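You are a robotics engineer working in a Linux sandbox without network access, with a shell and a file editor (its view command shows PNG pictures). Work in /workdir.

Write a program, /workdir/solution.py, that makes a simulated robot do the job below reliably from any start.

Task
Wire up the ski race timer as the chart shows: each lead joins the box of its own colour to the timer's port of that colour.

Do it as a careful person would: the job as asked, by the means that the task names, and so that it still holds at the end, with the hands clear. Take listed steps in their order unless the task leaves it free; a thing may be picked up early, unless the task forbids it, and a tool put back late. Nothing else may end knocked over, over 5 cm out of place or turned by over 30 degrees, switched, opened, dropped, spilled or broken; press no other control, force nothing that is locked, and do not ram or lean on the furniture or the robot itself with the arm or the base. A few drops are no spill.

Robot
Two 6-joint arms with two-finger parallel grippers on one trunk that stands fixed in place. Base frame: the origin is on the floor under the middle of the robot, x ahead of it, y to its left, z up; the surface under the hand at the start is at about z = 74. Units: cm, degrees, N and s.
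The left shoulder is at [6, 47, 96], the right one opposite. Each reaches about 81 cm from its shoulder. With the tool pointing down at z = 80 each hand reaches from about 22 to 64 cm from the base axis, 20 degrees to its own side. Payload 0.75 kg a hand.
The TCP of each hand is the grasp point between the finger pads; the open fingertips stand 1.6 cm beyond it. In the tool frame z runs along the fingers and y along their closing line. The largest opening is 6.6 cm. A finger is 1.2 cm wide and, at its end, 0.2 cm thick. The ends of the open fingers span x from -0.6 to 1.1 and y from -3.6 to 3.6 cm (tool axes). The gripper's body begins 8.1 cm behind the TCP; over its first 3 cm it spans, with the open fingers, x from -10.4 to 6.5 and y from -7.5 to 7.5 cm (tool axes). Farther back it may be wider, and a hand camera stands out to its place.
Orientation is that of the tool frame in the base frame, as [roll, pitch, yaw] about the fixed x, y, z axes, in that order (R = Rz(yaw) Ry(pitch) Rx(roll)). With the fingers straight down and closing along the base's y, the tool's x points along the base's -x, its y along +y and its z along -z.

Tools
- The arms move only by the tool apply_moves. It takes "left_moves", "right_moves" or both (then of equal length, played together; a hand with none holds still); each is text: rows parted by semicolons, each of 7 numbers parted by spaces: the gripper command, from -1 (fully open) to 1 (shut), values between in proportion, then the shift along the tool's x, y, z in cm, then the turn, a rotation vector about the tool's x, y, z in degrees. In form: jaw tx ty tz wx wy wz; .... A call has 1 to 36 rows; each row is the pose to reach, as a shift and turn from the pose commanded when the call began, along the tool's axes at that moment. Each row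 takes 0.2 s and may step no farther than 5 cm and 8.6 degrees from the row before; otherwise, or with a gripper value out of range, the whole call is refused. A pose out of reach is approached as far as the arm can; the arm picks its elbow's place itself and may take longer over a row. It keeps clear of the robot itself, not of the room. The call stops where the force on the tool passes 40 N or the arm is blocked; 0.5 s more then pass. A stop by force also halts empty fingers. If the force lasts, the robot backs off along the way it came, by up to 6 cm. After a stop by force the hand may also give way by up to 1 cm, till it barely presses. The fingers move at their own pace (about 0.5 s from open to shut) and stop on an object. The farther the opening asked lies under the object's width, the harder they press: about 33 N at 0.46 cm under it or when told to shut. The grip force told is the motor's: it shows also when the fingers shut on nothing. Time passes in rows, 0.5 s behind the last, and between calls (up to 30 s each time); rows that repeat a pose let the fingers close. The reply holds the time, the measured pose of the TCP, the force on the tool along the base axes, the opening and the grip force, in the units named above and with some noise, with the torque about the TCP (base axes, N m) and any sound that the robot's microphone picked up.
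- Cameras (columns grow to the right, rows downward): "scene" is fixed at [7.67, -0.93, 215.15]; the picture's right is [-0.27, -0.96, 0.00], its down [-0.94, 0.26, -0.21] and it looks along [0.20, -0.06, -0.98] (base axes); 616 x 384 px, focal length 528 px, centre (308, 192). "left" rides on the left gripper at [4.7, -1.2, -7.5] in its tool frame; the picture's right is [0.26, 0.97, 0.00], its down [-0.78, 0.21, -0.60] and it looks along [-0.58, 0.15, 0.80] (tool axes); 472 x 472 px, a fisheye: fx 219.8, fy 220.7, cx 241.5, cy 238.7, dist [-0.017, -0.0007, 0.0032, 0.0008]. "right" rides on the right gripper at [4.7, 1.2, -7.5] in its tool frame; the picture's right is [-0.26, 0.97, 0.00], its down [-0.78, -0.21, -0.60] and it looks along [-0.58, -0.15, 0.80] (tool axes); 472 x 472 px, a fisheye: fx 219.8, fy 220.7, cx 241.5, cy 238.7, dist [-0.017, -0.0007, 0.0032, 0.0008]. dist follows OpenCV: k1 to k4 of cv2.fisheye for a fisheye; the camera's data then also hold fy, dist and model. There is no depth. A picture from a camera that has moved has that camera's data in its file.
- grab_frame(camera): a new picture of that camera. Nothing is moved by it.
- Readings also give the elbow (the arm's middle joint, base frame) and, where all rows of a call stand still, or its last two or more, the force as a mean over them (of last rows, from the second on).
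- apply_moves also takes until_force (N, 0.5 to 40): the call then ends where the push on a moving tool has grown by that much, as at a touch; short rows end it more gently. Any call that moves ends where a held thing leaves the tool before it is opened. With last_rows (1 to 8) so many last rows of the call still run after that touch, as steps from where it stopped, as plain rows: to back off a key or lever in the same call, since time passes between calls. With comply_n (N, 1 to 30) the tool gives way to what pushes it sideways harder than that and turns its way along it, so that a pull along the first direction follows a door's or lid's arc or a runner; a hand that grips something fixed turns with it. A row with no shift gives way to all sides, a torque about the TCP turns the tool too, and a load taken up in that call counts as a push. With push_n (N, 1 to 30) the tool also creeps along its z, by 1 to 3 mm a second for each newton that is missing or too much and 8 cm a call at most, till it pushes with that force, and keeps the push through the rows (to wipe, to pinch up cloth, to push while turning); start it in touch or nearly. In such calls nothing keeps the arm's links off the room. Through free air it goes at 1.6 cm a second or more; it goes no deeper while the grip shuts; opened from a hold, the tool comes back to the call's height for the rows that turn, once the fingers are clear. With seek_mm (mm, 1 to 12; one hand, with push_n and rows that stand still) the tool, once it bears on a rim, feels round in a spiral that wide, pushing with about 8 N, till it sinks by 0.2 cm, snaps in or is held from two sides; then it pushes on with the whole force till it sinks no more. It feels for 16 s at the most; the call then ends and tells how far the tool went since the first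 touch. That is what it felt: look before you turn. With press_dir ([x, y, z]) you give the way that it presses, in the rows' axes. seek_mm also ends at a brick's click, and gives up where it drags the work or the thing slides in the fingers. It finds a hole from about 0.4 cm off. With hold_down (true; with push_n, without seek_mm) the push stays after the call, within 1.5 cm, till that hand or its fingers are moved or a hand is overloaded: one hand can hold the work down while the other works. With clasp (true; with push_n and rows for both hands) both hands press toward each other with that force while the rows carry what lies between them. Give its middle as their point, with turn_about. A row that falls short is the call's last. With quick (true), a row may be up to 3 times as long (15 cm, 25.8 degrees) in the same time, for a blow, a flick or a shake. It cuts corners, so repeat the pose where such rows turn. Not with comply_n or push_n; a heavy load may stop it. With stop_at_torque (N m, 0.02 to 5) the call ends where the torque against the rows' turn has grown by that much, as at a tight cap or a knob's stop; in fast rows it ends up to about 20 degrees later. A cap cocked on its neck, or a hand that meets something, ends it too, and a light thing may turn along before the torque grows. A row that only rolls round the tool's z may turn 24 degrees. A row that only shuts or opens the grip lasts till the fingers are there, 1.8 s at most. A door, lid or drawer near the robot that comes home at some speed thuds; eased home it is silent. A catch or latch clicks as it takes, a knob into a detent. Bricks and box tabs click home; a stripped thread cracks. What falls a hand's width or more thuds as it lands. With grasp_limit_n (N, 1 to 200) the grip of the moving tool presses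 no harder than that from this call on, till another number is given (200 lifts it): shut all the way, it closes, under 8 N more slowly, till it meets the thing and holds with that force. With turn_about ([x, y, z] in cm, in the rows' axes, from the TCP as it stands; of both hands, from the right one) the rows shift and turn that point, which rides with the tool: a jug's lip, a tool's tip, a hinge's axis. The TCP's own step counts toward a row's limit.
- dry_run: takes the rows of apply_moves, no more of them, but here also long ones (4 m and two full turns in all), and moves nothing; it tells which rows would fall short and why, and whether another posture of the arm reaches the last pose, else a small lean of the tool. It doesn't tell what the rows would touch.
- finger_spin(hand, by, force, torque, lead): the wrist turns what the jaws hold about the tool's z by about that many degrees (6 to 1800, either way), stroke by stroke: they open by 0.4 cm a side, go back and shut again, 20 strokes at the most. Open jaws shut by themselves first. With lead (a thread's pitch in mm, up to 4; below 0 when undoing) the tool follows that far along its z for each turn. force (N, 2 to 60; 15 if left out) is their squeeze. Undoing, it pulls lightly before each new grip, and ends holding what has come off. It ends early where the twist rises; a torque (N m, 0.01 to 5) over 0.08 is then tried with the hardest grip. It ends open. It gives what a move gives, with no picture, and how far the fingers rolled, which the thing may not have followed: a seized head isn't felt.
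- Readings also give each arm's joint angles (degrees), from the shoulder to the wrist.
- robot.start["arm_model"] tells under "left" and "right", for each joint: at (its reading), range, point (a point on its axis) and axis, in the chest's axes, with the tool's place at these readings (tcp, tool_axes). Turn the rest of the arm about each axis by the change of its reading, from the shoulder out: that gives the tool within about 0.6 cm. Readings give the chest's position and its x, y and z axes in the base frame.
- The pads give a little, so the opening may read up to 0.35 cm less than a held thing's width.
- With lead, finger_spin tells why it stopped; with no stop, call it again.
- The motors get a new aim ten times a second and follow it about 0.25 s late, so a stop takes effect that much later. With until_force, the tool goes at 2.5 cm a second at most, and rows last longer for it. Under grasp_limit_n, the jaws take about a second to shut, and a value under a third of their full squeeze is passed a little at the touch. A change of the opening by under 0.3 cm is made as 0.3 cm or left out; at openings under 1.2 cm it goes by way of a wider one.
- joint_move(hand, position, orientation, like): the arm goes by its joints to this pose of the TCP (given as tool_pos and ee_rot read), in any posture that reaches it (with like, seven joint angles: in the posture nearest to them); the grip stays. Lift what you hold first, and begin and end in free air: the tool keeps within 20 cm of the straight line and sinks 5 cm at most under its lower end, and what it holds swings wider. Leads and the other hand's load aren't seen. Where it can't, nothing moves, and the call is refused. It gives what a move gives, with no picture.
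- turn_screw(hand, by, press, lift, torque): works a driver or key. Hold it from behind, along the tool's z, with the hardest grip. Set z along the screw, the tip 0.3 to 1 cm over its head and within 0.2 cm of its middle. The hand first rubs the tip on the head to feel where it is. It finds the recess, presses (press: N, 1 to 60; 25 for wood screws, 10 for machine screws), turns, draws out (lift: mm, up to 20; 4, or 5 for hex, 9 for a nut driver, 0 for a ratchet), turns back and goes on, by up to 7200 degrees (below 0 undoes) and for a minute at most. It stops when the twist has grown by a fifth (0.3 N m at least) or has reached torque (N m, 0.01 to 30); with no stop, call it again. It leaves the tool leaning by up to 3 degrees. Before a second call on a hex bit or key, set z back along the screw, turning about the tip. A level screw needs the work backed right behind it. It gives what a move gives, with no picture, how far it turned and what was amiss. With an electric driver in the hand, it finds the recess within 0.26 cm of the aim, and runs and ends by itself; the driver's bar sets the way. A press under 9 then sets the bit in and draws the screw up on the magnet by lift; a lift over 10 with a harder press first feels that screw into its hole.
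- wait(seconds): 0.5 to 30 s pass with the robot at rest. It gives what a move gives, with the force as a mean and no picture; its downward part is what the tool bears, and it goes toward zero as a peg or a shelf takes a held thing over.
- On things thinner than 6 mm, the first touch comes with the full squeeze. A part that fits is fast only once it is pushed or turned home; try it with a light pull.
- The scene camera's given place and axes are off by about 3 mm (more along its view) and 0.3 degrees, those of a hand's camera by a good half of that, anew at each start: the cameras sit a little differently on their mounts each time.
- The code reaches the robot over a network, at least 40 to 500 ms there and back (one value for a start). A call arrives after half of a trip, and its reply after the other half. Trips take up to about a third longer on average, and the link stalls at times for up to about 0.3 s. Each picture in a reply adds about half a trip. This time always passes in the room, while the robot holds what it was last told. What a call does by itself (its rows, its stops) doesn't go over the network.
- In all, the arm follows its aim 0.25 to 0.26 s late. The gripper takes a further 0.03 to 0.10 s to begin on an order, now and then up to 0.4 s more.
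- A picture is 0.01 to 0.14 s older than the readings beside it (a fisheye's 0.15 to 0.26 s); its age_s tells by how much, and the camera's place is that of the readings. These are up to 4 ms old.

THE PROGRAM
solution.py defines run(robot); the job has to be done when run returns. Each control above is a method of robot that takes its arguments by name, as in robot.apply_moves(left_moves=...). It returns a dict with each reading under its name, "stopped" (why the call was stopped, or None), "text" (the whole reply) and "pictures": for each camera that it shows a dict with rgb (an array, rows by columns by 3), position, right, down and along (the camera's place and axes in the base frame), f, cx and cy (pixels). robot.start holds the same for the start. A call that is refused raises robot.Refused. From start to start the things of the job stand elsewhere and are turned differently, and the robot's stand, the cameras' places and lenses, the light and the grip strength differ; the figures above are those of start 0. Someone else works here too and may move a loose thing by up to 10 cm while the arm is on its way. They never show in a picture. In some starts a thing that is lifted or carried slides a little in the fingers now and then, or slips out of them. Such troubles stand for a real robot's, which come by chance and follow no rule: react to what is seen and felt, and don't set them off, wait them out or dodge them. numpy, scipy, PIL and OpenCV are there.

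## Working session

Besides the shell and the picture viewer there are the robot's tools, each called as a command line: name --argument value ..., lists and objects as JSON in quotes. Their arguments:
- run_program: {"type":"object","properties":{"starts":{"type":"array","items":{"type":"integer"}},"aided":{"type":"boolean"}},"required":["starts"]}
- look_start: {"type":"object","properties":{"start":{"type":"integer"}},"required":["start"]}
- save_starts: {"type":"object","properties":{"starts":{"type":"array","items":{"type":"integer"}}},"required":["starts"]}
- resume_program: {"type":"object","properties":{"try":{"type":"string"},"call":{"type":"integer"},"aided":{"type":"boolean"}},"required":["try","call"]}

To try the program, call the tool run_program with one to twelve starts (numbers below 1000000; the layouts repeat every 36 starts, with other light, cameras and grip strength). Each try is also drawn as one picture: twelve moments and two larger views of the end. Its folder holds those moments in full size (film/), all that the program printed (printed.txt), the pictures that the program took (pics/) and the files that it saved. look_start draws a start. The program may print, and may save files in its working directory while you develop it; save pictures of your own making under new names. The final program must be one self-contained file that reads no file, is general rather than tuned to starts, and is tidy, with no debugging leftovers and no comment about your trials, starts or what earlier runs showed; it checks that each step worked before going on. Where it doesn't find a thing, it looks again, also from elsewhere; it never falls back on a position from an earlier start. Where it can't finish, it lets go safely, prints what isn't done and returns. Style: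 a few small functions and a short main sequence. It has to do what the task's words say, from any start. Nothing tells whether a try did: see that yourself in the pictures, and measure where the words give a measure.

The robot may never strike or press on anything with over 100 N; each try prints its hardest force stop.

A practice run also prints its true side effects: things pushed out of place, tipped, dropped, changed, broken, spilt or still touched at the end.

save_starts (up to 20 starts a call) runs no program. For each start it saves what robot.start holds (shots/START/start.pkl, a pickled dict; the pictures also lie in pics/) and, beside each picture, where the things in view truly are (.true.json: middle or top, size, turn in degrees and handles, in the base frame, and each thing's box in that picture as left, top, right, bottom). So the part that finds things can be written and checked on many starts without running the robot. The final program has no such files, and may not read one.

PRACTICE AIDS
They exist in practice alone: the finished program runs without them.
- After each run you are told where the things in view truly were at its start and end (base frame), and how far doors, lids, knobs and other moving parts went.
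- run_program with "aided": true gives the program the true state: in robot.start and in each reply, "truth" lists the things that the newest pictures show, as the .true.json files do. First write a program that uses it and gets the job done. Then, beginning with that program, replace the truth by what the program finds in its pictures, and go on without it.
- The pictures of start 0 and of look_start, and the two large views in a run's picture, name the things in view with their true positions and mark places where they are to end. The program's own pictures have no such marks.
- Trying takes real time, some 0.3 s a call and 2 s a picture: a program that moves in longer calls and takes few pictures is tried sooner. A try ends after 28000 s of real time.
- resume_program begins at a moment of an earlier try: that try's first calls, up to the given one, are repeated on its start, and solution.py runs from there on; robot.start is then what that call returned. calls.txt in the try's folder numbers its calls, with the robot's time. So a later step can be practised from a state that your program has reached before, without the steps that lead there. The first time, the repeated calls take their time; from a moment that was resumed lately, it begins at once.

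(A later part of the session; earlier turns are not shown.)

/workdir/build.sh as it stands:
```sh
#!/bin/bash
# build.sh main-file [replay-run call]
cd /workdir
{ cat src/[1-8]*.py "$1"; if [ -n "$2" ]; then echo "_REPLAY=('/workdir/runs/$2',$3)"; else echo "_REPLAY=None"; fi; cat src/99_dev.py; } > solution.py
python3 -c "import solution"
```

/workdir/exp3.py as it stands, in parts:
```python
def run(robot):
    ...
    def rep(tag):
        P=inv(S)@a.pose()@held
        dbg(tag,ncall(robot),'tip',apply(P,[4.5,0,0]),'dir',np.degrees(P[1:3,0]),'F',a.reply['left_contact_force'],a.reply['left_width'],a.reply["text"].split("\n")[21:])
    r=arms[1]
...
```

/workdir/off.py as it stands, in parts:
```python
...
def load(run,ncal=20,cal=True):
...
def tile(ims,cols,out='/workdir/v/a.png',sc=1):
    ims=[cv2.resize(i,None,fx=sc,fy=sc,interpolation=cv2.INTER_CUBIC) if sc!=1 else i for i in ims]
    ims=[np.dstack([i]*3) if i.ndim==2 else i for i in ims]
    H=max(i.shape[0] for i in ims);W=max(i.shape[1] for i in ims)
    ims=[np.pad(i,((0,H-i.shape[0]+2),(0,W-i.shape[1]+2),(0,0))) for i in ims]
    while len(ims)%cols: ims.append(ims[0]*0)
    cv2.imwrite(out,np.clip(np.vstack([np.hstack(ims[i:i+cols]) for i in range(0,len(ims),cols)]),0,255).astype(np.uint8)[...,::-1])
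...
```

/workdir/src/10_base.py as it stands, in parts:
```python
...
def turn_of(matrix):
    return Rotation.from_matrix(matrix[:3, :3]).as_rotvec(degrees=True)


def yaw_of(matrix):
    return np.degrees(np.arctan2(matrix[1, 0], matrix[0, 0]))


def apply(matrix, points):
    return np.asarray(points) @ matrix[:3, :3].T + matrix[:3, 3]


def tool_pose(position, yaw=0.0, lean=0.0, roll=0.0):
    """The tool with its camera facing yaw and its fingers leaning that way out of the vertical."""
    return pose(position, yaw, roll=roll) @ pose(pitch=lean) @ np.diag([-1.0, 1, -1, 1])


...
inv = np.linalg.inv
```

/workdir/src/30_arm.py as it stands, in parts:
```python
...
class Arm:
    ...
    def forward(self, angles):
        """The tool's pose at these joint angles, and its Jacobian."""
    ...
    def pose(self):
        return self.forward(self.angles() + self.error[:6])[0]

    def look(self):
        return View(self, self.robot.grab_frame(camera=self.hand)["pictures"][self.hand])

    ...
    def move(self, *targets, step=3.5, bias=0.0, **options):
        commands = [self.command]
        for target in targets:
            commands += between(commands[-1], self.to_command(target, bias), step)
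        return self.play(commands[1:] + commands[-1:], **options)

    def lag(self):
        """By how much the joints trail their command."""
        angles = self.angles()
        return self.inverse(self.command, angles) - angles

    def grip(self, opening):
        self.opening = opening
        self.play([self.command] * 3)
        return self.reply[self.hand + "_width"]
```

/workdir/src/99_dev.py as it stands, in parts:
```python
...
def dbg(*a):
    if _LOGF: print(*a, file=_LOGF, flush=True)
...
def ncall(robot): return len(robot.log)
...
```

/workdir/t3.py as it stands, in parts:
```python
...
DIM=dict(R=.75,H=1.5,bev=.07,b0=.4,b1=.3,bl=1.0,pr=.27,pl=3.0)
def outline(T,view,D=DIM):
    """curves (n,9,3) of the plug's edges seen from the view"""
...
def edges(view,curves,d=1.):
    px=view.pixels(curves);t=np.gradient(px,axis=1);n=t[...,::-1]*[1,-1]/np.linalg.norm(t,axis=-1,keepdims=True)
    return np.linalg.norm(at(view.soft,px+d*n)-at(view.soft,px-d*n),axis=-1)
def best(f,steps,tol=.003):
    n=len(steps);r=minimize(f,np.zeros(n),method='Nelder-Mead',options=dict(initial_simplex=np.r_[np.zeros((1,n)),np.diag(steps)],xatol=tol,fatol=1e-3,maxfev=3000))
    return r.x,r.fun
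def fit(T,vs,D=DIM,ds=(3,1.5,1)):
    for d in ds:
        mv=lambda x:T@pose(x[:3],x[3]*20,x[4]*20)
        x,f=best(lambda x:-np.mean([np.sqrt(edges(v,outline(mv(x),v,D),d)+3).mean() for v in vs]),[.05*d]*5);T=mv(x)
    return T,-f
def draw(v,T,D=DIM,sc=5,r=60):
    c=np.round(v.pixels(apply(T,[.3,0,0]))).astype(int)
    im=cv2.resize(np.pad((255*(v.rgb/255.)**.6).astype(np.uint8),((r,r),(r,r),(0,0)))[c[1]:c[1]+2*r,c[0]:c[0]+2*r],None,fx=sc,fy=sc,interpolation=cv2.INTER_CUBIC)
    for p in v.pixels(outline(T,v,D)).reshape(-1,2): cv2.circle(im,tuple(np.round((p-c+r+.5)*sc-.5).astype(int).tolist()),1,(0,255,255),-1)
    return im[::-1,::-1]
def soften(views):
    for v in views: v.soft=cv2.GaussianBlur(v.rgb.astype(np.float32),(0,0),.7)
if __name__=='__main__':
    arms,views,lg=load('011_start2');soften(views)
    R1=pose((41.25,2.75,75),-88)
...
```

View /workdir/v/a.png

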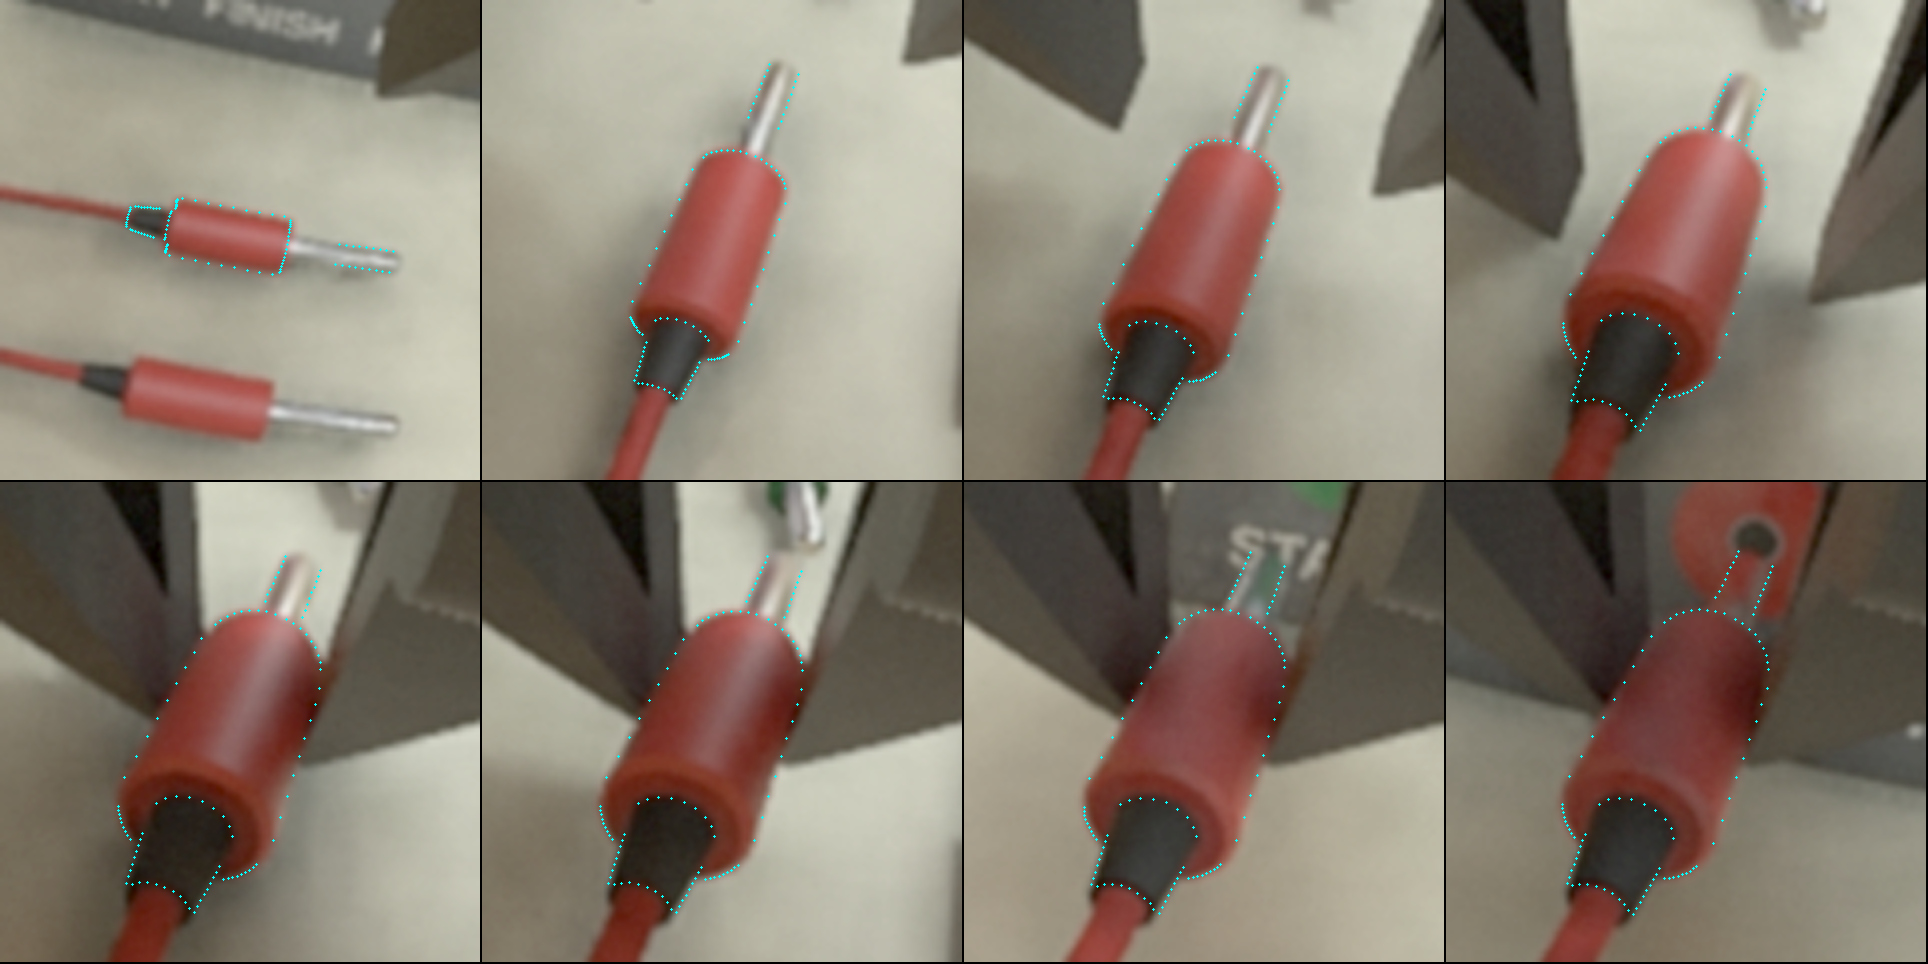

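```bash
cd /workdir && cat > t4.py <<'E'
from t3 import *
arms,views,lg=load('011_start2');soften(views)
sets=[(pose((41.18,2.7,75.1),-88),(3,4,13,14,20,21,22,23)),(pose((36.4,2.5,75.1),-88),(3,4,13,14,20)),(pose((37.6,-11.2,75.1),106),(13,14,15,28)),(pose((42.2,-9.8,75.1),107),(13,14,15,28))]
D=dict(DIM);Ts=[s[0] for s in sets]
sc=lambda T,ks,D,d=1:np.sum([np.sqrt(edges(views[k],outline(T,views[k],D),d)+3).mean() for k in ks])
for it in range(5):
    for i,(_,ks) in enumerate(sets):
        for d in ((3,1.5,1) if it==0 else (1,)):
            x,f=best(lambda x:-sc(Ts[i]@pose(x[:3],x[3]*20),ks,D,d),[.05*d]*4);Ts[i]=Ts[i]@pose(x[:3],x[3]*20)
    keys=list(D)[:-1]
    mk=lambda x:{**D,**{k:D[k]+e for k,e in zip(keys,x)}}
    x,f=best(lambda x:-sum(sc(T,s[1],mk(x)) for T,s in zip(Ts,sets)),[.03]*len(keys));D=mk(x)
    print({k:round(v,3) for k,v in D.items()},f,[T[2,3].round(2) for T in Ts])
for T,s in zip(Ts,sets):
    print(T[:3,3],yaw_of(T))
    for k in s[1]:
        F,f=fit(T,[views[k]],D,(1,));H=inv(T)@F;print('   ',k,H[:3,3],yaw_of(H).round(2),np.degrees(H[2,0]).round(2),'tip',apply(H,[4.5,0,0]))
E
python3 t4.py
```

```text
{'R': np.float64(0.721), 'H': np.float64(1.497), 'bev': np.float64(0.035), 'b0': np.float64(0.428), 'b1': np.float64(0.257), 'bl': np.float64(1.043), 'pr': np.float64(0.209), 'pl': 3.0} -151.35806274414062 [np.float64(75.15), np.float64(75.11), np.float64(75.13), np.float64(75.15)]
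{'R': np.float64(0.721), 'H': np.float64(1.499), 'bev': np.float64(0.037), 'b0': np.float64(0.43), 'b1': np.float64(0.257), 'bl': np.float64(1.043), 'pr': np.float64(0.174), 'pl': 3.0} -152.69735717773438 [np.float64(75.16), np.float64(75.1), np.float64(75.15), np.float64(75.17)]
{'R': np.float64(0.723), 'H': np.float64(1.503), 'bev': np.float64(0.039), 'b0': np.float64(0.429), 'b1': np.float64(0.26), 'bl': np.float64(1.043), 'pr': np.float64(0.169), 'pl': 3.0} -153.23902893066406 [np.float64(75.14), np.float64(75.1), np.float64(75.15), np.float64(75.17)]
{'R': np.float64(0.723), 'H': np.float64(1.5), 'bev': np.float64(0.037), 'b0': np.float64(0.428), 'b1': np.float64(0.261), 'bl': np.float64(1.047), 'pr': np.float64(0.168), 'pl': 3.0} -153.2473602294922 [np.float64(75.14), np.float64(75.1), np.float64(75.15), np.float64(75.17)]
{'R': np.float64(0.723), 'H': np.float64(1.499), 'bev': np.float64(0.036), 'b0': np.float64(0.427), 'b1': np.float64(0.261), 'bl': np.float64(1.047), 'pr': np.float64(0.168), 'pl': 3.0} -153.24908447265625 [np.float64(75.14), np.float64(75.1), np.float64(75.15), np.float64(75.17)]
[41.19  2.73 75.14] -86.7386220936095
    3 [-0.14 -0.18  0.28] 3.93 -8.99 tip [ 4.29  0.13 -0.43]
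    4 [ 0.03  0.21 -0.27] 4.02 -5.22 tip [ 4.5   0.53 -0.68]
    13 [ 0.03 -0.1   0.18] -3.27 5.26 tip [ 4.51 -0.36  0.6 ]
    14 [-0.09  0.03 -0.04] -5.87 6.96 tip [ 4.35 -0.42  0.51]
    20 [-0.01  0.01  0.03] -0.14 0.59 tip [ 4.49 -0.    0.08]
    21 [ 0.   -0.01 -0.01] -0.11 0.77 tip [ 4.5  -0.02  0.06]
    22 [ 0.01 -0.01  0.01] -0.19 0.81 tip [ 4.51 -0.02  0.07]
    23 [ 0.01  0.02 -0.02] -0.15 1.07 tip [4.51 0.01 0.06]
[36.37  2.5  75.1 ] -87.22556128434131
    3 [-0.1  -0.08  0.18] 1.6 -6.67 tip [ 4.37  0.04 -0.34]
    4 [ 0.02  0.06 -0.14] 3.64 -5.74 tip [ 4.49  0.35 -0.59]
    13 [-0.06  0.02 -0.03] -0.64 2.45 tip [ 4.44 -0.03  0.17]
    14 [-0.08  0.05 -0.05] -2.55 4.49 tip [ 4.4  -0.15  0.3 ]
    20 [ 0.01  0.01 -0.01] -0.05 0.39 tip [4.51 0.01 0.02]
[ 37.59 -10.92  75.15] 106.57303235401473
    13 [0.04 0.13 0.48] 3.66 10.8 tip [4.45 0.42 1.33]
    14 [-0.01 -0.01 -0.01] 0.91 1.45 tip [4.49 0.06 0.1 ]
    15 [-0.02  0.06  0.06] 2.83 4.99 tip [4.46 0.28 0.45]
    28 [-0.01  0.01  0.02] 0.21 0.48 tip [4.49 0.03 0.06]
[42.18 -9.52 75.17] 106.35725163278838
    13 [-0.1  -0.13 -0.19] 4.76 7.58 tip [4.34 0.24 0.41]
    14 [-0.03 -0.02 -0.02] 2.17 2.25 tip [4.46 0.15 0.16]
    15 [-0.09 -0.08 -0.13] 4.41 5.14 tip [4.38 0.27 0.27]
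    28 [ 0.01 -0.01  0.  ] -0.05 0.37 tip [ 4.51 -0.01  0.03]
```

```bash
cd /workdir && cp exp1.py exp5.py && cat >> exp5.py <<'E'
    held=inv(tool_pose((0,0,0),0,30))@pose((-0.45,0.12,-1.07))
    S=pose((49.15,2.88,78.91),0.5)
    at=lambda d,up=0,left=0: S@pose((d-4.5,left,up))@inv(held)     # d: depth of the tip in the socket
    def rep(tag):
        P=inv(S)@a.pose()@held
        dbg('##',tag,ncall(robot),'tip',apply(P,[4.5,0,0]),'rot',turn_of(P),'F',a.reply['left_contact_force'])
    for up,left in ((0,0),(.12,0),(-.12,0),(0,.12),(0,-.12),(0,0)):
        dbg('## offset',up,left)
        a.move(at(-3.5,2.5),step=2);a.move(at(-2.5,1),step=2)
        for d,h in ((-1.9,.5),(-1.4,.15),(-1.,0),(-.7,0),(-.45,0),(-.2,0)):
            b=a.lag();a.move(at(d,up+h,left),bias=b)
        rep('near');a.look()
        for d in (0.05,.3,.55,.8):
            if d<.1: b=a.lag()
            a.move(at(d,up,left),bias=b); rep(d)
        a.look()
        a.move(at(-1.5,up,left),bias=b,step=.7);rep('back')
E
./build.sh exp5.py 008_start2 85
```

```text
(no output)
```

resume_program --try "008_start2" --call 85

```text
start 2: the program ran to its end; ended at 228 s after 90 calls; force stops 0; side effects: timer red lead b is still touched; picture: runs/013_start2/film.png
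truly, at the start (base frame, cm): green lead middle [42.6, -25.6, 74.4]; green jack plug middle [37.0, -10.2, 74.7], turned 16.0 degrees; green jack plug middle [41.6, -8.8, 74.7], turned 17.0 degrees; red lead middle [38.2, 18.3, 74.3]; red jack plug middle [36.2, 1.4, 74.7], turned -178.0 degrees; red jack plug middle [41.0, 1.6, 74.7], turned 2.0 degrees; yellow lead middle [40.9, -36.5, 74.3]; yellow jack plug middle [38.2, -19.7, 74.7], turned -179.0 degrees; yellow jack plug middle [43.0, -19.6, 74.7], turned -179.0 degrees; blue lead middle [31.2, 24.3, 74.3]; blue jack plug middle [25.9, 8.2, 74.7], turned -11.0 degrees; blue jack plug middle [30.6, 7.3, 74.7], turned -11.0 degrees
truly, at the end (base frame, cm): green lead middle [42.6, -25.6, 74.4]; green jack plug middle [37.0, -10.2, 74.7], turned 16.0 degrees; green jack plug middle [41.6, -8.8, 74.7], turned 17.0 degrees; red lead middle [36.4, 15.2, 74.4]; red jack plug middle [36.3, 0.9, 74.8], turned -161.0 degrees; red jack plug middle [43.9, 3.0, 76.6], turned 154.0 degrees; yellow lead middle [40.9, -36.5, 74.3]; yellow jack plug middle [38.2, -19.7, 74.7], turned -179.0 degrees; yellow jack plug middle [43.0, -19.6, 74.7], turned -179.0 degrees; blue lead middle [31.1, 24.3, 74.3]; blue jack plug middle [25.9, 8.2, 74.7], turned -11.0 degrees; blue jack plug middle [30.5, 7.3, 74.8], turned 170.0 degrees; wiring chart middle [73.1, 6.7, 87.3], turned -92.0 degrees
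```

```bash
cd /workdir && grep '##' runs/013_start2/dbg.txt | cut -c3-250; python3 - <<'E'
from off import *
arms,views,lg=load('013_start2')
tile([cv2.resize((255*(v.rgb/255.)**.55).astype(np.uint8)[::-1,::-1][195:335,200:278],None,fx=4,fy=4,interpolation=cv2.INTER_CUBIC) for v in views[27::2]+views[28::2]],6)
E
```

```text
 offset 0 0
 near 93 tip [-0.29 -0.01 -0.04] rot [-0.16  0.23  0.19] F [-6.5, 10.2, 2.0]
 0.05 95 tip [ 0.15 -0.03 -0.02] rot [-0.    0.14  0.08] F [-4.8, 7.6, 1.8]
 0.3 96 tip [ 0.24  0.05 -0.05] rot [-0.    0.14  0.08] F [-8.6, 11.4, 3.0]
 0.55 97 tip [ 0.25  0.04 -0.08] rot [0.   0.35 0.47] F [-12.0, 16.2, 4.8]
 0.8 98 tip [ 0.25 -0.02 -0.27] rot [0.18 0.76 0.56] F [-16.0, 16.4, 4.5]
 back 100 tip [-1.41  0.51 -2.06] rot [1.7  1.14 0.26] F [6.3, -10.3, -5.2]
 offset 0.12 0
 near 108 tip [-0.18  0.09  0.19] rot [-0.09 -0.08  0.04] F [-6.9, 9.3, 2.1]
 0.05 110 tip [ 0.17 -0.19  0.14] rot [-0.27 -0.16 -0.17] F [-6.9, 9.9, 1.8]
 0.3 111 tip [ 0.14 -0.29  0.11] rot [-0.27  0.05 -0.17] F [-9.3, 11.6, 2.7]
 0.55 112 tip [ 0.13 -0.39 -0.  ] rot [-0.26  0.26 -0.18] F [-9.3, 10.1, 3.3]
 0.8 113 tip [ 0.14 -0.54 -0.13] rot [-0.26  0.47 -0.39] F [-12.8, 11.9, 2.8]
 back 115 tip [-1.46  0.35 -1.96] rot [1.61 0.94 0.21] F [7.1, -11.2, -4.4]
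 offset -0.12 0
 near 123 tip [-0.18  0.08 -0.06] rot [0.09 0.02 0.14] F [-6.2, 9.0, 1.3]
 0.05 125 tip [ 0.11 -0.1  -0.14] rot [-0.    0.04 -0.01] F [-7.3, 10.1, 1.7]
 0.3 126 tip [ 0.14 -0.15 -0.22] rot [-0.    0.14 -0.02] F [-8.7, 10.6, 2.4]
 0.55 127 tip [ 0.15 -0.14 -0.23] rot [-0.17  0.14  0.28] F [-8.3, 6.2, 3.4]
 0.8 128 tip [ 0.17 -0.26 -0.39] rot [-0.17  0.24 -0.02] F [-13.2, 12.5, 4.2]
 back 130 tip [-1.5   0.46 -2.21] rot [1.44 0.62 0.33] F [6.0, -9.0, -3.7]
 offset 0 0.12
 near 138 tip [-0.26  0.02  0.01] rot [ 0.01  0.33 -0.12] F [-6.5, 10.0, 1.0]
 0.05 140 tip [0.1  0.15 0.06] rot [-0.    0.03 -0.11] F [-1.3, 2.2, 1.5]
 0.3 141 tip [0.19 0.17 0.01] rot [ 0.08  0.03 -0.16] F [-7.9, 9.9, 1.4]
 0.55 142 tip [ 0.29  0.14 -0.15] rot [ 0.17  0.24 -0.12] F [-8.1, 11.9, 1.1]
 0.8 143 tip [ 0.63  0.21 -0.28] rot [ 0.25  0.35 -0.07] F [-8.2, 10.8, 0.8]
 back 145 tip [-1.56  0.69 -2.19] rot [1.88 1.02 0.17] F [7.5, -10.6, -4.3]
 offset 0 -0.12
 near 153 tip [-0.19 -0.08 -0.01] rot [-0.08  0.13 -0.06] F [-5.5, 9.9, 1.8]
 0.05 155 tip [ 0.09  0.02 -0.04] rot [ 0.34 -0.18  0.29] F [-5.9, 11.0, 1.5]
 0.3 156 tip [ 0.17 -0.08 -0.04] rot [ 0.34 -0.17  0.39] F [-9.3, 11.9, 2.9]
 0.55 157 tip [ 0.19 -0.19 -0.13] rot [0.34 0.04 0.28] F [-11.4, 11.6, 3.4]
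 0.8 158 tip [ 0.19 -0.31 -0.2 ] rot [0.34 0.25 0.17] F [-11.4, 10.4, 2.4]
 back 160 tip [-1.42  0.34 -2.  ] rot [1.78 0.84 0.41] F [6.3, -10.3, -3.0]
 offset 0 0
 near 168 tip [-0.25 -0.03 -0.07] rot [0.01 0.02 0.39] F [-6.8, 9.5, 2.0]
 0.05 170 tip [ 0.16 -0.13  0.02] rot [-0.18 -0.27 -0.31] F [-0.7, 0.6, 1.6]
 0.3 171 tip [ 0.19 -0.13 -0.02] rot [-0.18 -0.16 -0.41] F [-2.4, 1.8, 1.6]
 0.55 172 tip [ 0.19 -0.17 -0.06] rot [-0.18  0.04 -0.62] F [-11.0, 11.9, 3.3]
 0.8 173 tip [ 0.18 -0.3  -0.19] rot [-0.18  0.36 -0.63] F [-11.9, 10.2, 2.6]
 back 175 tip [-1.4   0.54 -2.01] rot [ 1.61  0.82 -0.18] F [6.0, -10.1, -4.7]
0.6250653423941454
```

View /workdir/v/a.png

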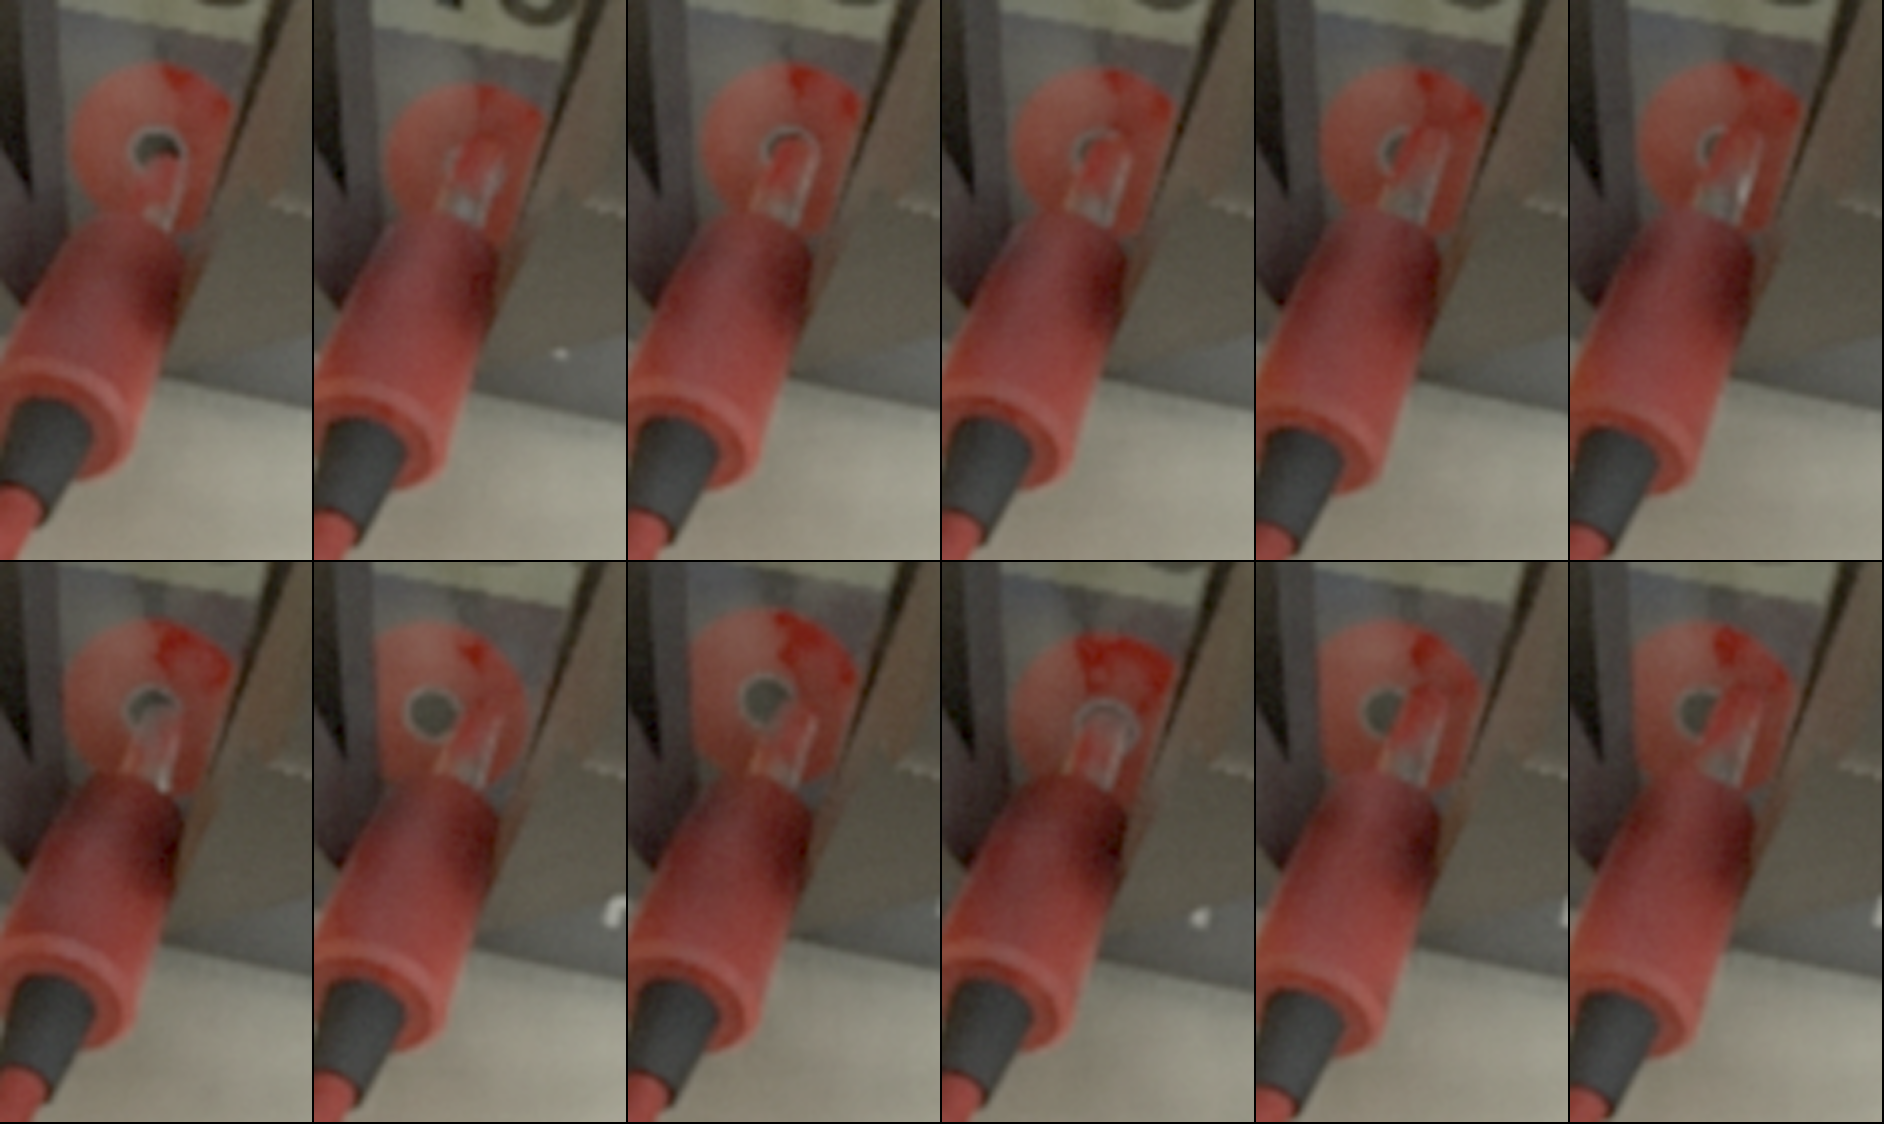

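```bash
cd /workdir && cp exp5.py exp6.py && python3 - <<'E'
s=open('/workdir/exp6.py').read()
s=s.replace("a.move(at(d,up,left),bias=b); rep(d)\n","a.move(at(d,up,left),bias=b); rep(d)\n        if ncall(robot)==143: break\n")
s+='''    for k,d in enumerate(np.arange(.9,3.2,.25)):
        b=a.lag();ok=a.move(at(d,-.25+.05*min(k,4),.18),bias=b); rep(d); dbg('##',a.lag(),a.reply['text'].split('\\n')[21:])
        if k%3==2: a.look()
        if not ok: break
    for k,d in enumerate(np.arange(3.3,5.2,.25)):
        b=a.lag();ok=a.move(at(3.3,-.05,.18),bias=b); rep(d); dbg('##',a.lag(),a.reply['text'].split('\\n')[21:])
        if k%3==2: a.look()
        if not ok: break
    a.look();a.grip(3);a.look();a.move(at(0,3),step=1);a.look()
'''
open('/workdir/exp6.py','w').write(s)
E
./build.sh exp6.py 013_start2 143; cat runs/013_start2/calls.txt | tail -3; ls runs/013_start2
```

```text
173 225.8 s apply_moves
174 226.1 s grab_frame
175 228.1 s apply_moves
calls.txt
dbg.txt
err.pkl
film
film.png
log.pkl
pics
printed.txt
solution.py
```

resume_program --try "013_start2" --call 143

```text
start 2: the program ran to its end; ended at 207 s after 12 calls; force stops 2, the hardest at 40 N; side effects: none; picture: runs/014_start2/film.png
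truly, at the start (base frame, cm): green lead middle [42.6, -25.6, 74.4]; green jack plug middle [37.0, -10.2, 74.7], turned 16.0 degrees; green jack plug middle [41.6, -8.8, 74.7], turned 17.0 degrees; red lead middle [38.2, 18.3, 74.3]; red jack plug middle [36.2, 1.4, 74.7], turned -178.0 degrees; red jack plug middle [41.0, 1.6, 74.7], turned 2.0 degrees; yellow lead middle [40.9, -36.5, 74.3]; yellow jack plug middle [38.2, -19.7, 74.7], turned -179.0 degrees; yellow jack plug middle [43.0, -19.6, 74.7], turned -179.0 degrees; blue lead middle [31.2, 24.3, 74.3]; blue jack plug middle [25.9, 8.2, 74.7], turned -11.0 degrees; blue jack plug middle [30.6, 7.3, 74.7], turned -11.0 degrees
truly, at the end (base frame, cm): green lead middle [42.6, -25.6, 74.4]; green jack plug middle [37.0, -10.2, 74.7], turned 16.0 degrees; green jack plug middle [41.6, -8.8, 74.7], turned 17.0 degrees; red lead middle [37.1, 14.9, 74.8]; red jack plug middle [36.3, 0.9, 74.8], turned -161.0 degrees; red jack plug middle [46.6, 2.7, 78.4], turned 94.0 degrees; yellow lead middle [40.9, -36.5, 74.3]; yellow jack plug middle [38.2, -19.7, 74.7], turned -179.0 degrees; yellow jack plug middle [43.0, -19.6, 74.7], turned -179.0 degrees; blue lead middle [31.1, 24.3, 74.3]; blue jack plug middle [25.9, 8.2, 74.7], turned -11.0 degrees; blue jack plug middle [30.5, 7.3, 74.8], turned 170.0 degrees; wiring chart middle [73.1, 6.7, 87.3], turned -92.0 degrees
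```

```bash
cd /workdir && grep '##' runs/014_start2/dbg.txt | tail -n +26 | cut -c3-250; python3 - <<'E'
from off import *
arms,views,lg=load('014_start2')
tile([cv2.resize((255*(v.rgb/255.)**.55).astype(np.uint8)[::-1,::-1][195:375,180:298],None,fx=3,fy=3,interpolation=cv2.INTER_CUBIC) for v in views[34:]],5)
E
```

```text
 0.55 142 tip [ 0.29  0.14 -0.15] rot [ 0.17  0.24 -0.12] F [-8.1, 11.9, 1.1]
 0.8 143 tip [ 0.63  0.21 -0.28] rot [ 0.25  0.35 -0.07] F [-8.2, 10.8, 0.8]
 0.9 144 tip [ 0.91  0.22 -0.26] rot [0.16 0.25 0.07] F [-8.6, 11.3, 0.1]
 [-0.09 -0.68 -0.48 -0.78 -0.29  0.59] []
 1.15 145 tip [ 1.04  0.22 -0.25] rot [-0.02  0.05  0.28] F [-6.2, 8.3, 2.1]
 [-0.18 -0.65 -0.61 -0.75 -0.39  0.2 ] []
 1.4 146 tip [ 1.07  0.22 -0.25] rot [-0.01  0.16  0.37] F [-14.2, 15.3, 2.8]
 [-0.46 -0.49 -1.09 -0.7  -0.47 -0.53] []
 1.6499999999999997 148 tip [ 1.13  0.18 -0.29] rot [0.41 0.47 0.01] F [-21.7, 21.7, 6.8]
 [-0.87 -0.38 -1.48 -0.95 -0.91 -0.64] []
 1.8999999999999995 149 tip [ 1.13  0.18 -0.31] rot [0.94 0.77 0.1 ] F [-3.4, 3.4, 1.9]
 [ 0.  0. -0.  0.  0. -0.] ['stopped in row 2 (left hand): the force on the tool passed its limit at 40 N (the readings are from after the stop); the commanded pose is now the measured one']
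 3.3 150 tip [ 1.3   0.17 -0.34] rot [0.86 1.82 0.5 ] F [-2.5, 2.0, 2.6]
 [ 0.  0. -0.  0.  0. -0.] ['stopped in row 2 (left hand): the force on the tool passed its limit at 40 N (the readings are from after the stop); the commanded pose is now the measured one']
0.6250653423941454
```

View /workdir/v/a.png

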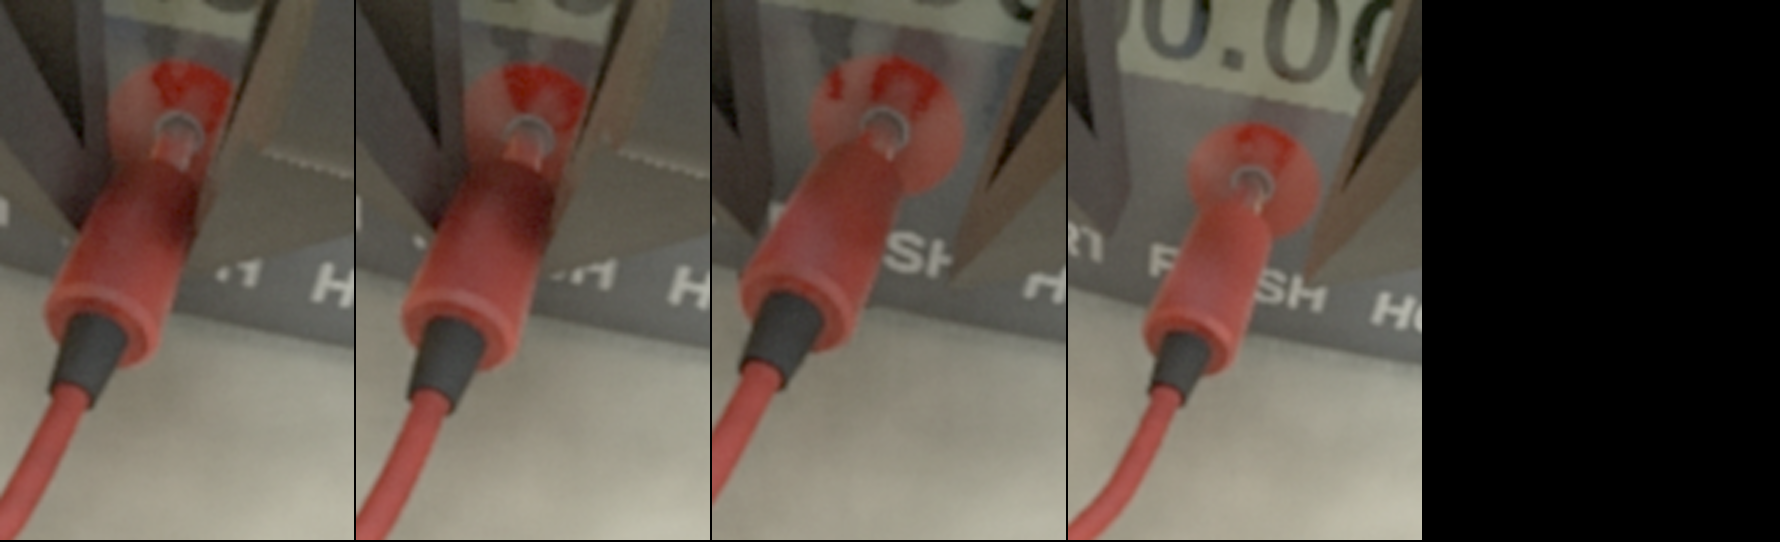

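```bash
cd /workdir && sed -i 's/^DIM=.*/DIM=dict(R=.725,H=1.5,bev=.037,b0=.428,b1=.26,bl=1.045,pr=.23,pl=3.0)/' t3.py && cat > t5.py <<'E'
from t3 import *
arms,views,lg=load(sys.argv[1]);soften(views)
S=pose((49.15,2.88,78.91),0.5)
held=inv(tool_pose((0,0,0),0,30))@pose((-0.45,0.12,-1.07))
ims=[]
ang=np.linspace(.3,3.6,18).reshape(2,9)
def disc(S,r): return apply(S,np.stack([0*ang,r*np.cos(ang),r*np.sin(ang)],-1))
for v in views[25:]:
    tool=v.arm.forward(v.angles+v.arm.error[:6])[0]
    T=tool@held if v.reply['left_width']<2 else T
    T,f=fit(T,[v]);held=inv(tool)@T;H=tool_pose((0,0,0),0,30)@held;P=inv(S)@T
    x,g=best(lambda x:-edges(v,disc(S@pose((0,x[0],x[1])),1.45+x[2])).mean(),[.05,.05,.03])
    print(v.n,'hand',H[:3,3],yaw_of(H).round(1),np.degrees(H[2,0]).round(1),'| socket: tip',apply(P,[4.5,0,0]),yaw_of(P).round(1),np.degrees(P[2,0]).round(1),round(f,2),'disc',x)
    ims.append(draw(v,T,sc=3))
tile(ims,5)
for nm,kw,r in lg[-9:]: print(nm,r['text'].split('\n')[17:])
E
python3 t5.py 014_start2
```

```text
83 hand [-0.49  0.18 -1.09] 1.0 1.8 | socket: tip [-8.38 -3.96 -2.07] -87.4 -0.2 7.43 disc [ 0.08 -0.16 -0.01]
85 hand [-0.39  0.03 -1.16] 3.1 4.7 | socket: tip [-5.41  6.08  0.04] 2.2 3.7 5.83 disc [ 0.15 -0.02 -0.06]
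94 hand [-0.44 -0.07 -1.14] 0.1 2.9 | socket: tip [-0.29 -0.19  0.12] 0.2 2.7 5.17 disc [-0.   -0.02 -0.04]
99 hand [-0.54 -0.13 -1.16] -0.1 4.8 | socket: tip [ 0.16 -0.28  0.01] 0.4 4.0 5.11 disc [-0.01 -0.04 -0.01]
109 hand [-0.49 -0.1  -1.19] 0.2 7.5 | socket: tip [-0.26 -0.12  0.66] 0.2 7.6 5.29 disc [ 0.02  0.11 -0.16]
114 hand [-0.49 -0.08 -1.19] 0.6 7.6 | socket: tip [ 0.06 -0.68  0.35] 0.3 7.1 5.25 disc [ 0.04 -0.08  0.03]
124 hand [-0.51 -0.09 -1.21] 0.3 7.5 | socket: tip [-0.27 -0.11  0.39] 0.4 7.5 5.36 disc [ 0.02  0.04 -0.1 ]
129 hand [-0.49 -0.13 -1.19] -1.3 7.2 | socket: tip [ 0.09 -0.6   0.05] -1.3 6.9 5.07 disc [-0.01  0.16 -0.17]
139 hand [-0.49 -0.14 -1.18] -1.1 7.4 | socket: tip [-0.34 -0.32  0.48] -1.2 7.1 5.2 disc [-0.02  0.06 -0.09]
147 hand [-0.53 -0.12 -1.15] -1.0 7.0 | socket: tip [ 0.95 -0.11  0.22] -0.6 6.9 5.0 disc [ 0.03  0.01 -0.06]
151 hand [-0.65 -0.12 -1.1 ] 1.2 7.1 | socket: tip [1.09 0.01 0.2 ] 1.6 5.3 5.05 disc [-0.05 -0.02 -0.05]
153 hand [-0.62  0.09 -0.91] -1.3 5.8 | socket: tip [ 1.11 -0.03  0.18] -1.1 3.9 4.94 disc [-0.01 -0.03 -0.04]
155 hand [ 0.73 -0.18 -2.61] -0.9 4.7 | socket: tip [ 1.1  -0.01  0.19] -0.9 3.9 5.52 disc [ 0.   -0.01 -0.05]
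grab_frame []
apply_moves ["left joints allow a turn about the tool's z of: [240.0, -100.0]", 'chest position: [-0.04, 0.03, 96.01]', 'chest axes: [[1.0, 0.0, 0.0004], [0.0, 1.0, -0.0002], [-0.0004, 0.0002, 1.0]]', 'stops so far: 1, the hardest at 40 N']
apply_moves ["left joints allow a turn about the tool's z of: [240.0, -100.0]", 'chest position: [-0.01, 0.01, 96.01]', 'chest axes: [[1.0, 0.0, 0.0001], [0.0, 1.0, 0.0], [-0.0001, 0.0, 1.0]]', 'stops so far: 2, the hardest at 40 N', 'stopped in row 2 (left hand): the force on the tool passed its limit at 40 N (the readings are from after the stop); the commanded pose is now the measured one']
apply_moves ["left joints allow a turn about the tool's z of: [240.0, -100.0]", 'chest position: [-0.01, 0.01, 96.01]', 'chest axes: [[1.0, 0.0, 0.0001], [0.0, 1.0, -0.0001], [-0.0001, 0.0001, 1.0]]', 'stops so far: 3, the hardest at 40 N', 'stopped in row 2 (left hand): the force on the tool passed its limit at 40 N (the readings are from after the stop); the commanded pose is now the measured one']
grab_frame []
apply_moves ['right_joint angles: [28.4, -18.7, 0.0, 118.6, -2.7, 76.9, 28.7]', 'right_elbow: [2.51, -48.9, 126.3]', "left joints allow a turn about the tool's z of: [240.0, -100.0]", 'chest position: [-0.0, 0.01, 96.01]', 'chest axes: [[1.0, 0.0, 0.0], [0.0, 1.0, 0.0], [0.0, 0.0, 1.0]]', 'stops so far: 3, the hardest at 40 N']
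grab_frame []
apply_moves ["left joints allow a turn about the tool's z of: [240.0, -100.0]", 'chest position: [-0.0, 0.01, 96.01]', 'chest axes: [[1.0, 0.0, 0.0], [0.0, 1.0, 0.0], [0.0, 0.0, 1.0]]', 'stops so far: 3, the hardest at 40 N']
grab_frame []
```

View /workdir/v/a.png

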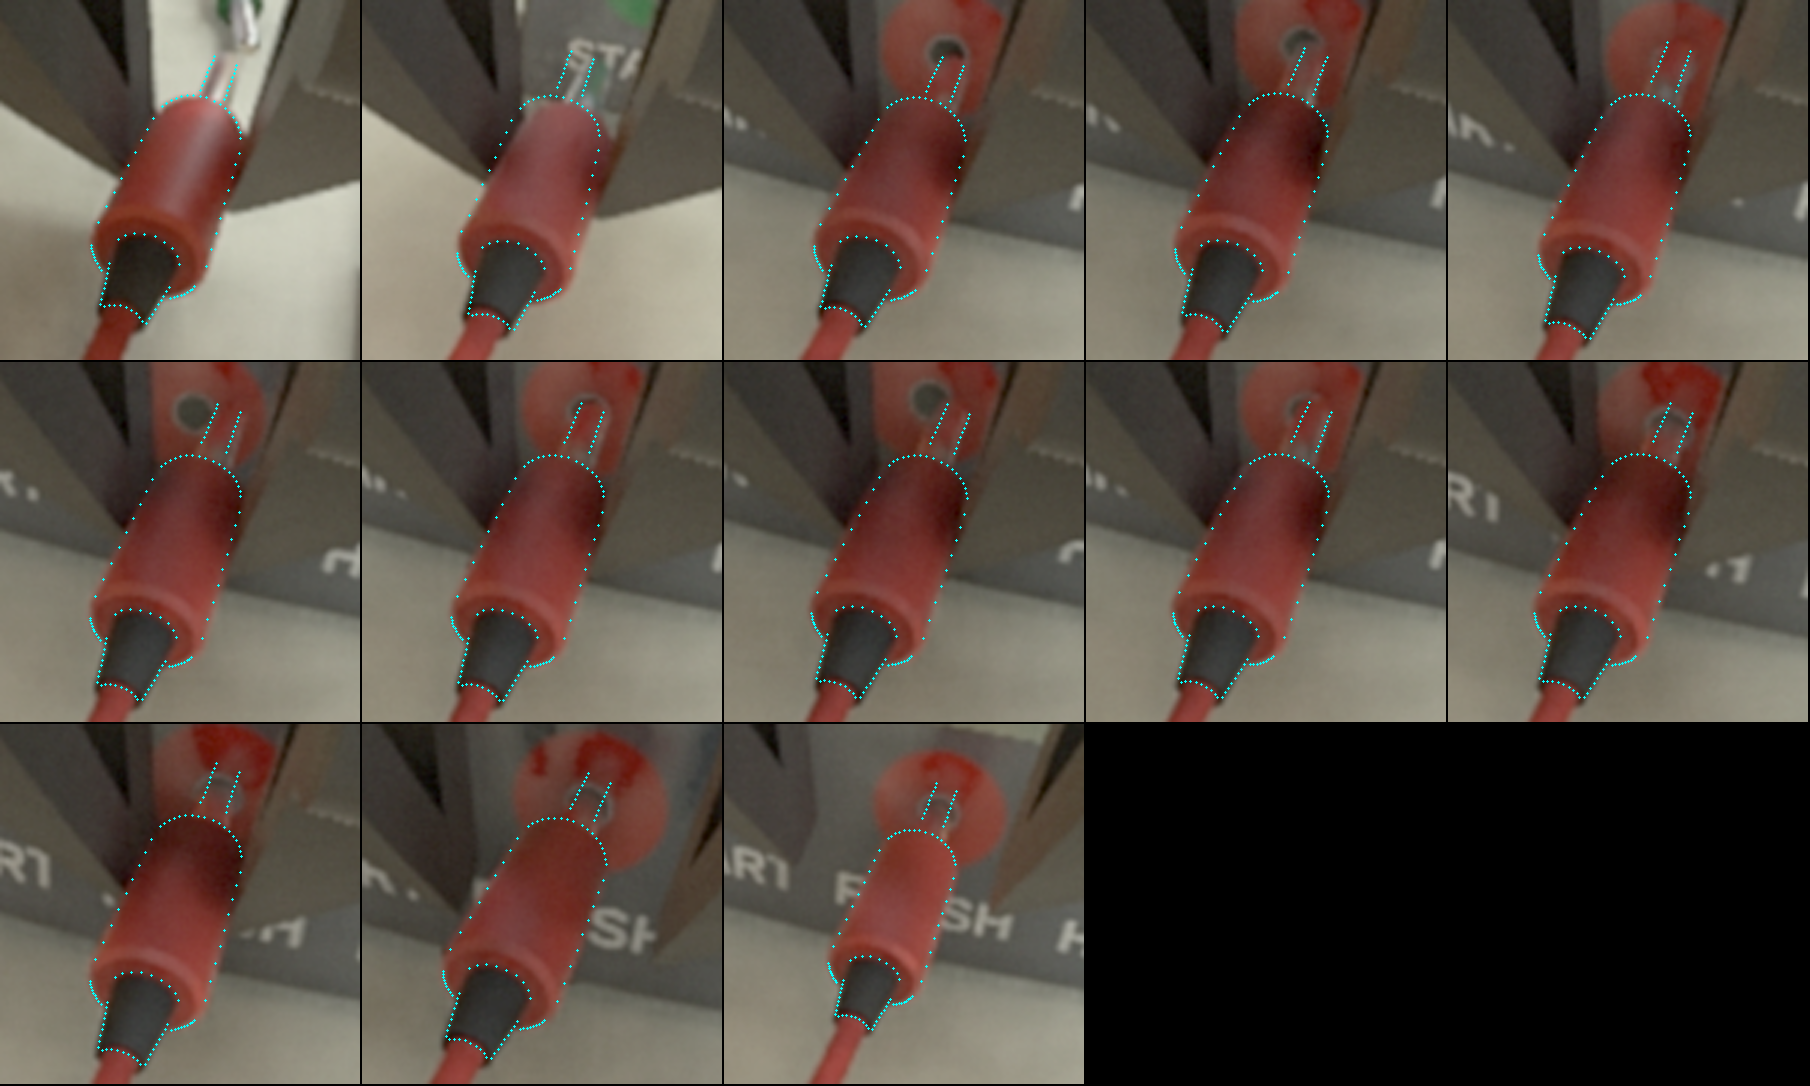

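```bash
cd /workdir && python3 - <<'E'
from off import *
np.set_printoptions(precision=3)
for run in ('014_start2','007_start2'):
  arms,views,lg=load(run)
  for a in arms:
    vs=[v for v in views if v.arm is a]
    T=np.array([a.forward(v.angles)[0] for v in vs]);C=np.array([v.read for v in vs])
    A=np.concatenate([np.c_[t[:3,:3],np.eye(3)] for t in T]);b=(C[:,:3,3]-T[:,:3,3]).ravel()
    x=np.linalg.lstsq(A,b,rcond=None)[0];x0=np.linalg.lstsq(A[:,:3],b,rcond=None)[0]
    print(a.hand,'mount',x[:3],'base',x[3:],'rms',np.std(A@x-b),'without',np.std(A[:,:3]@x0-b))
    M=inv(T[0])@C[0]
    b=np.array([turn_of(c@inv(t@M)) for t,c in zip(T,C)]).ravel()
    x=np.linalg.lstsq(A,b,rcond=None)[0];x0=np.linalg.lstsq(A[:,:3],b,rcond=None)[0]
    print('   rot mount',x[:3],'base',x[3:],'rms',np.std(A@x-b),'without',np.std(A[:,:3]@x0-b))
    print(vs[0].data['position'],vs[0].data['right'])
E
cat start0/pics/000_left.json
```

```text
left mount [ 4.709 -1.239 -7.57 ] base [ 0.078 -0.139  0.025] rms 0.01705496501699445 without 0.05804599886629886
   rot mount [-0.026  0.024 -0.022] base [ 0.003 -0.052  0.014] rms 0.043097657659566975 without 0.0464796570980452
[ 31.27  18.73 106.24] [-0.257  0.967  0.011]
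right mount [ 4.718  1.266 -7.559] base [ 0.076 -0.024  0.013] rms 0.019811280054135762 without 0.029219374054137142
   rot mount [-0.049  0.03  -0.069] base [-0.042 -0.054 -0.124] rms 0.03631521237679313 without 0.043756168661470064
[ 31.12 -18.95 105.99] [ 0.258  0.966 -0.014]
left mount [ 4.706 -1.238 -7.581] base [ 0.061 -0.135 -0.   ] rms 0.01716677397482049 without 0.0576854375433684
   rot mount [0.007 0.011 0.002] base [-0.004 -0.032  0.01 ] rms 0.03405624947527077 without 0.03601592363537156
[ 31.85  19.12 106.65] [-0.259  0.966 -0.011]
right mount [ 4.701  1.248 -7.605] base [ 0.068 -0.012 -0.039] rms 0.023142309819507545 without 0.03207058611334623
   rot mount [-0.039 -0.077  0.013] base [-0.012 -0.001  0.004] rms 0.06514746406084106 without 0.06524337129183637
[ 31.86 -19.59 106.52] [0.282 0.957 0.065]
{"position": [23.05, 7.9, 115.13], "right": [-0.2564, 0.9665, 0.0121], "down": [0.7795, 0.1993, 0.5939], "along": [0.5716, 0.1616, -0.8045], "f": 219.8, "cx": 241.5, "cy": 238.7, "fy": 220.7, "dist": [-0.017, -0.0007, 0.0032, 0.0008], "model": "fisheye", "age_s": 0.227}
```

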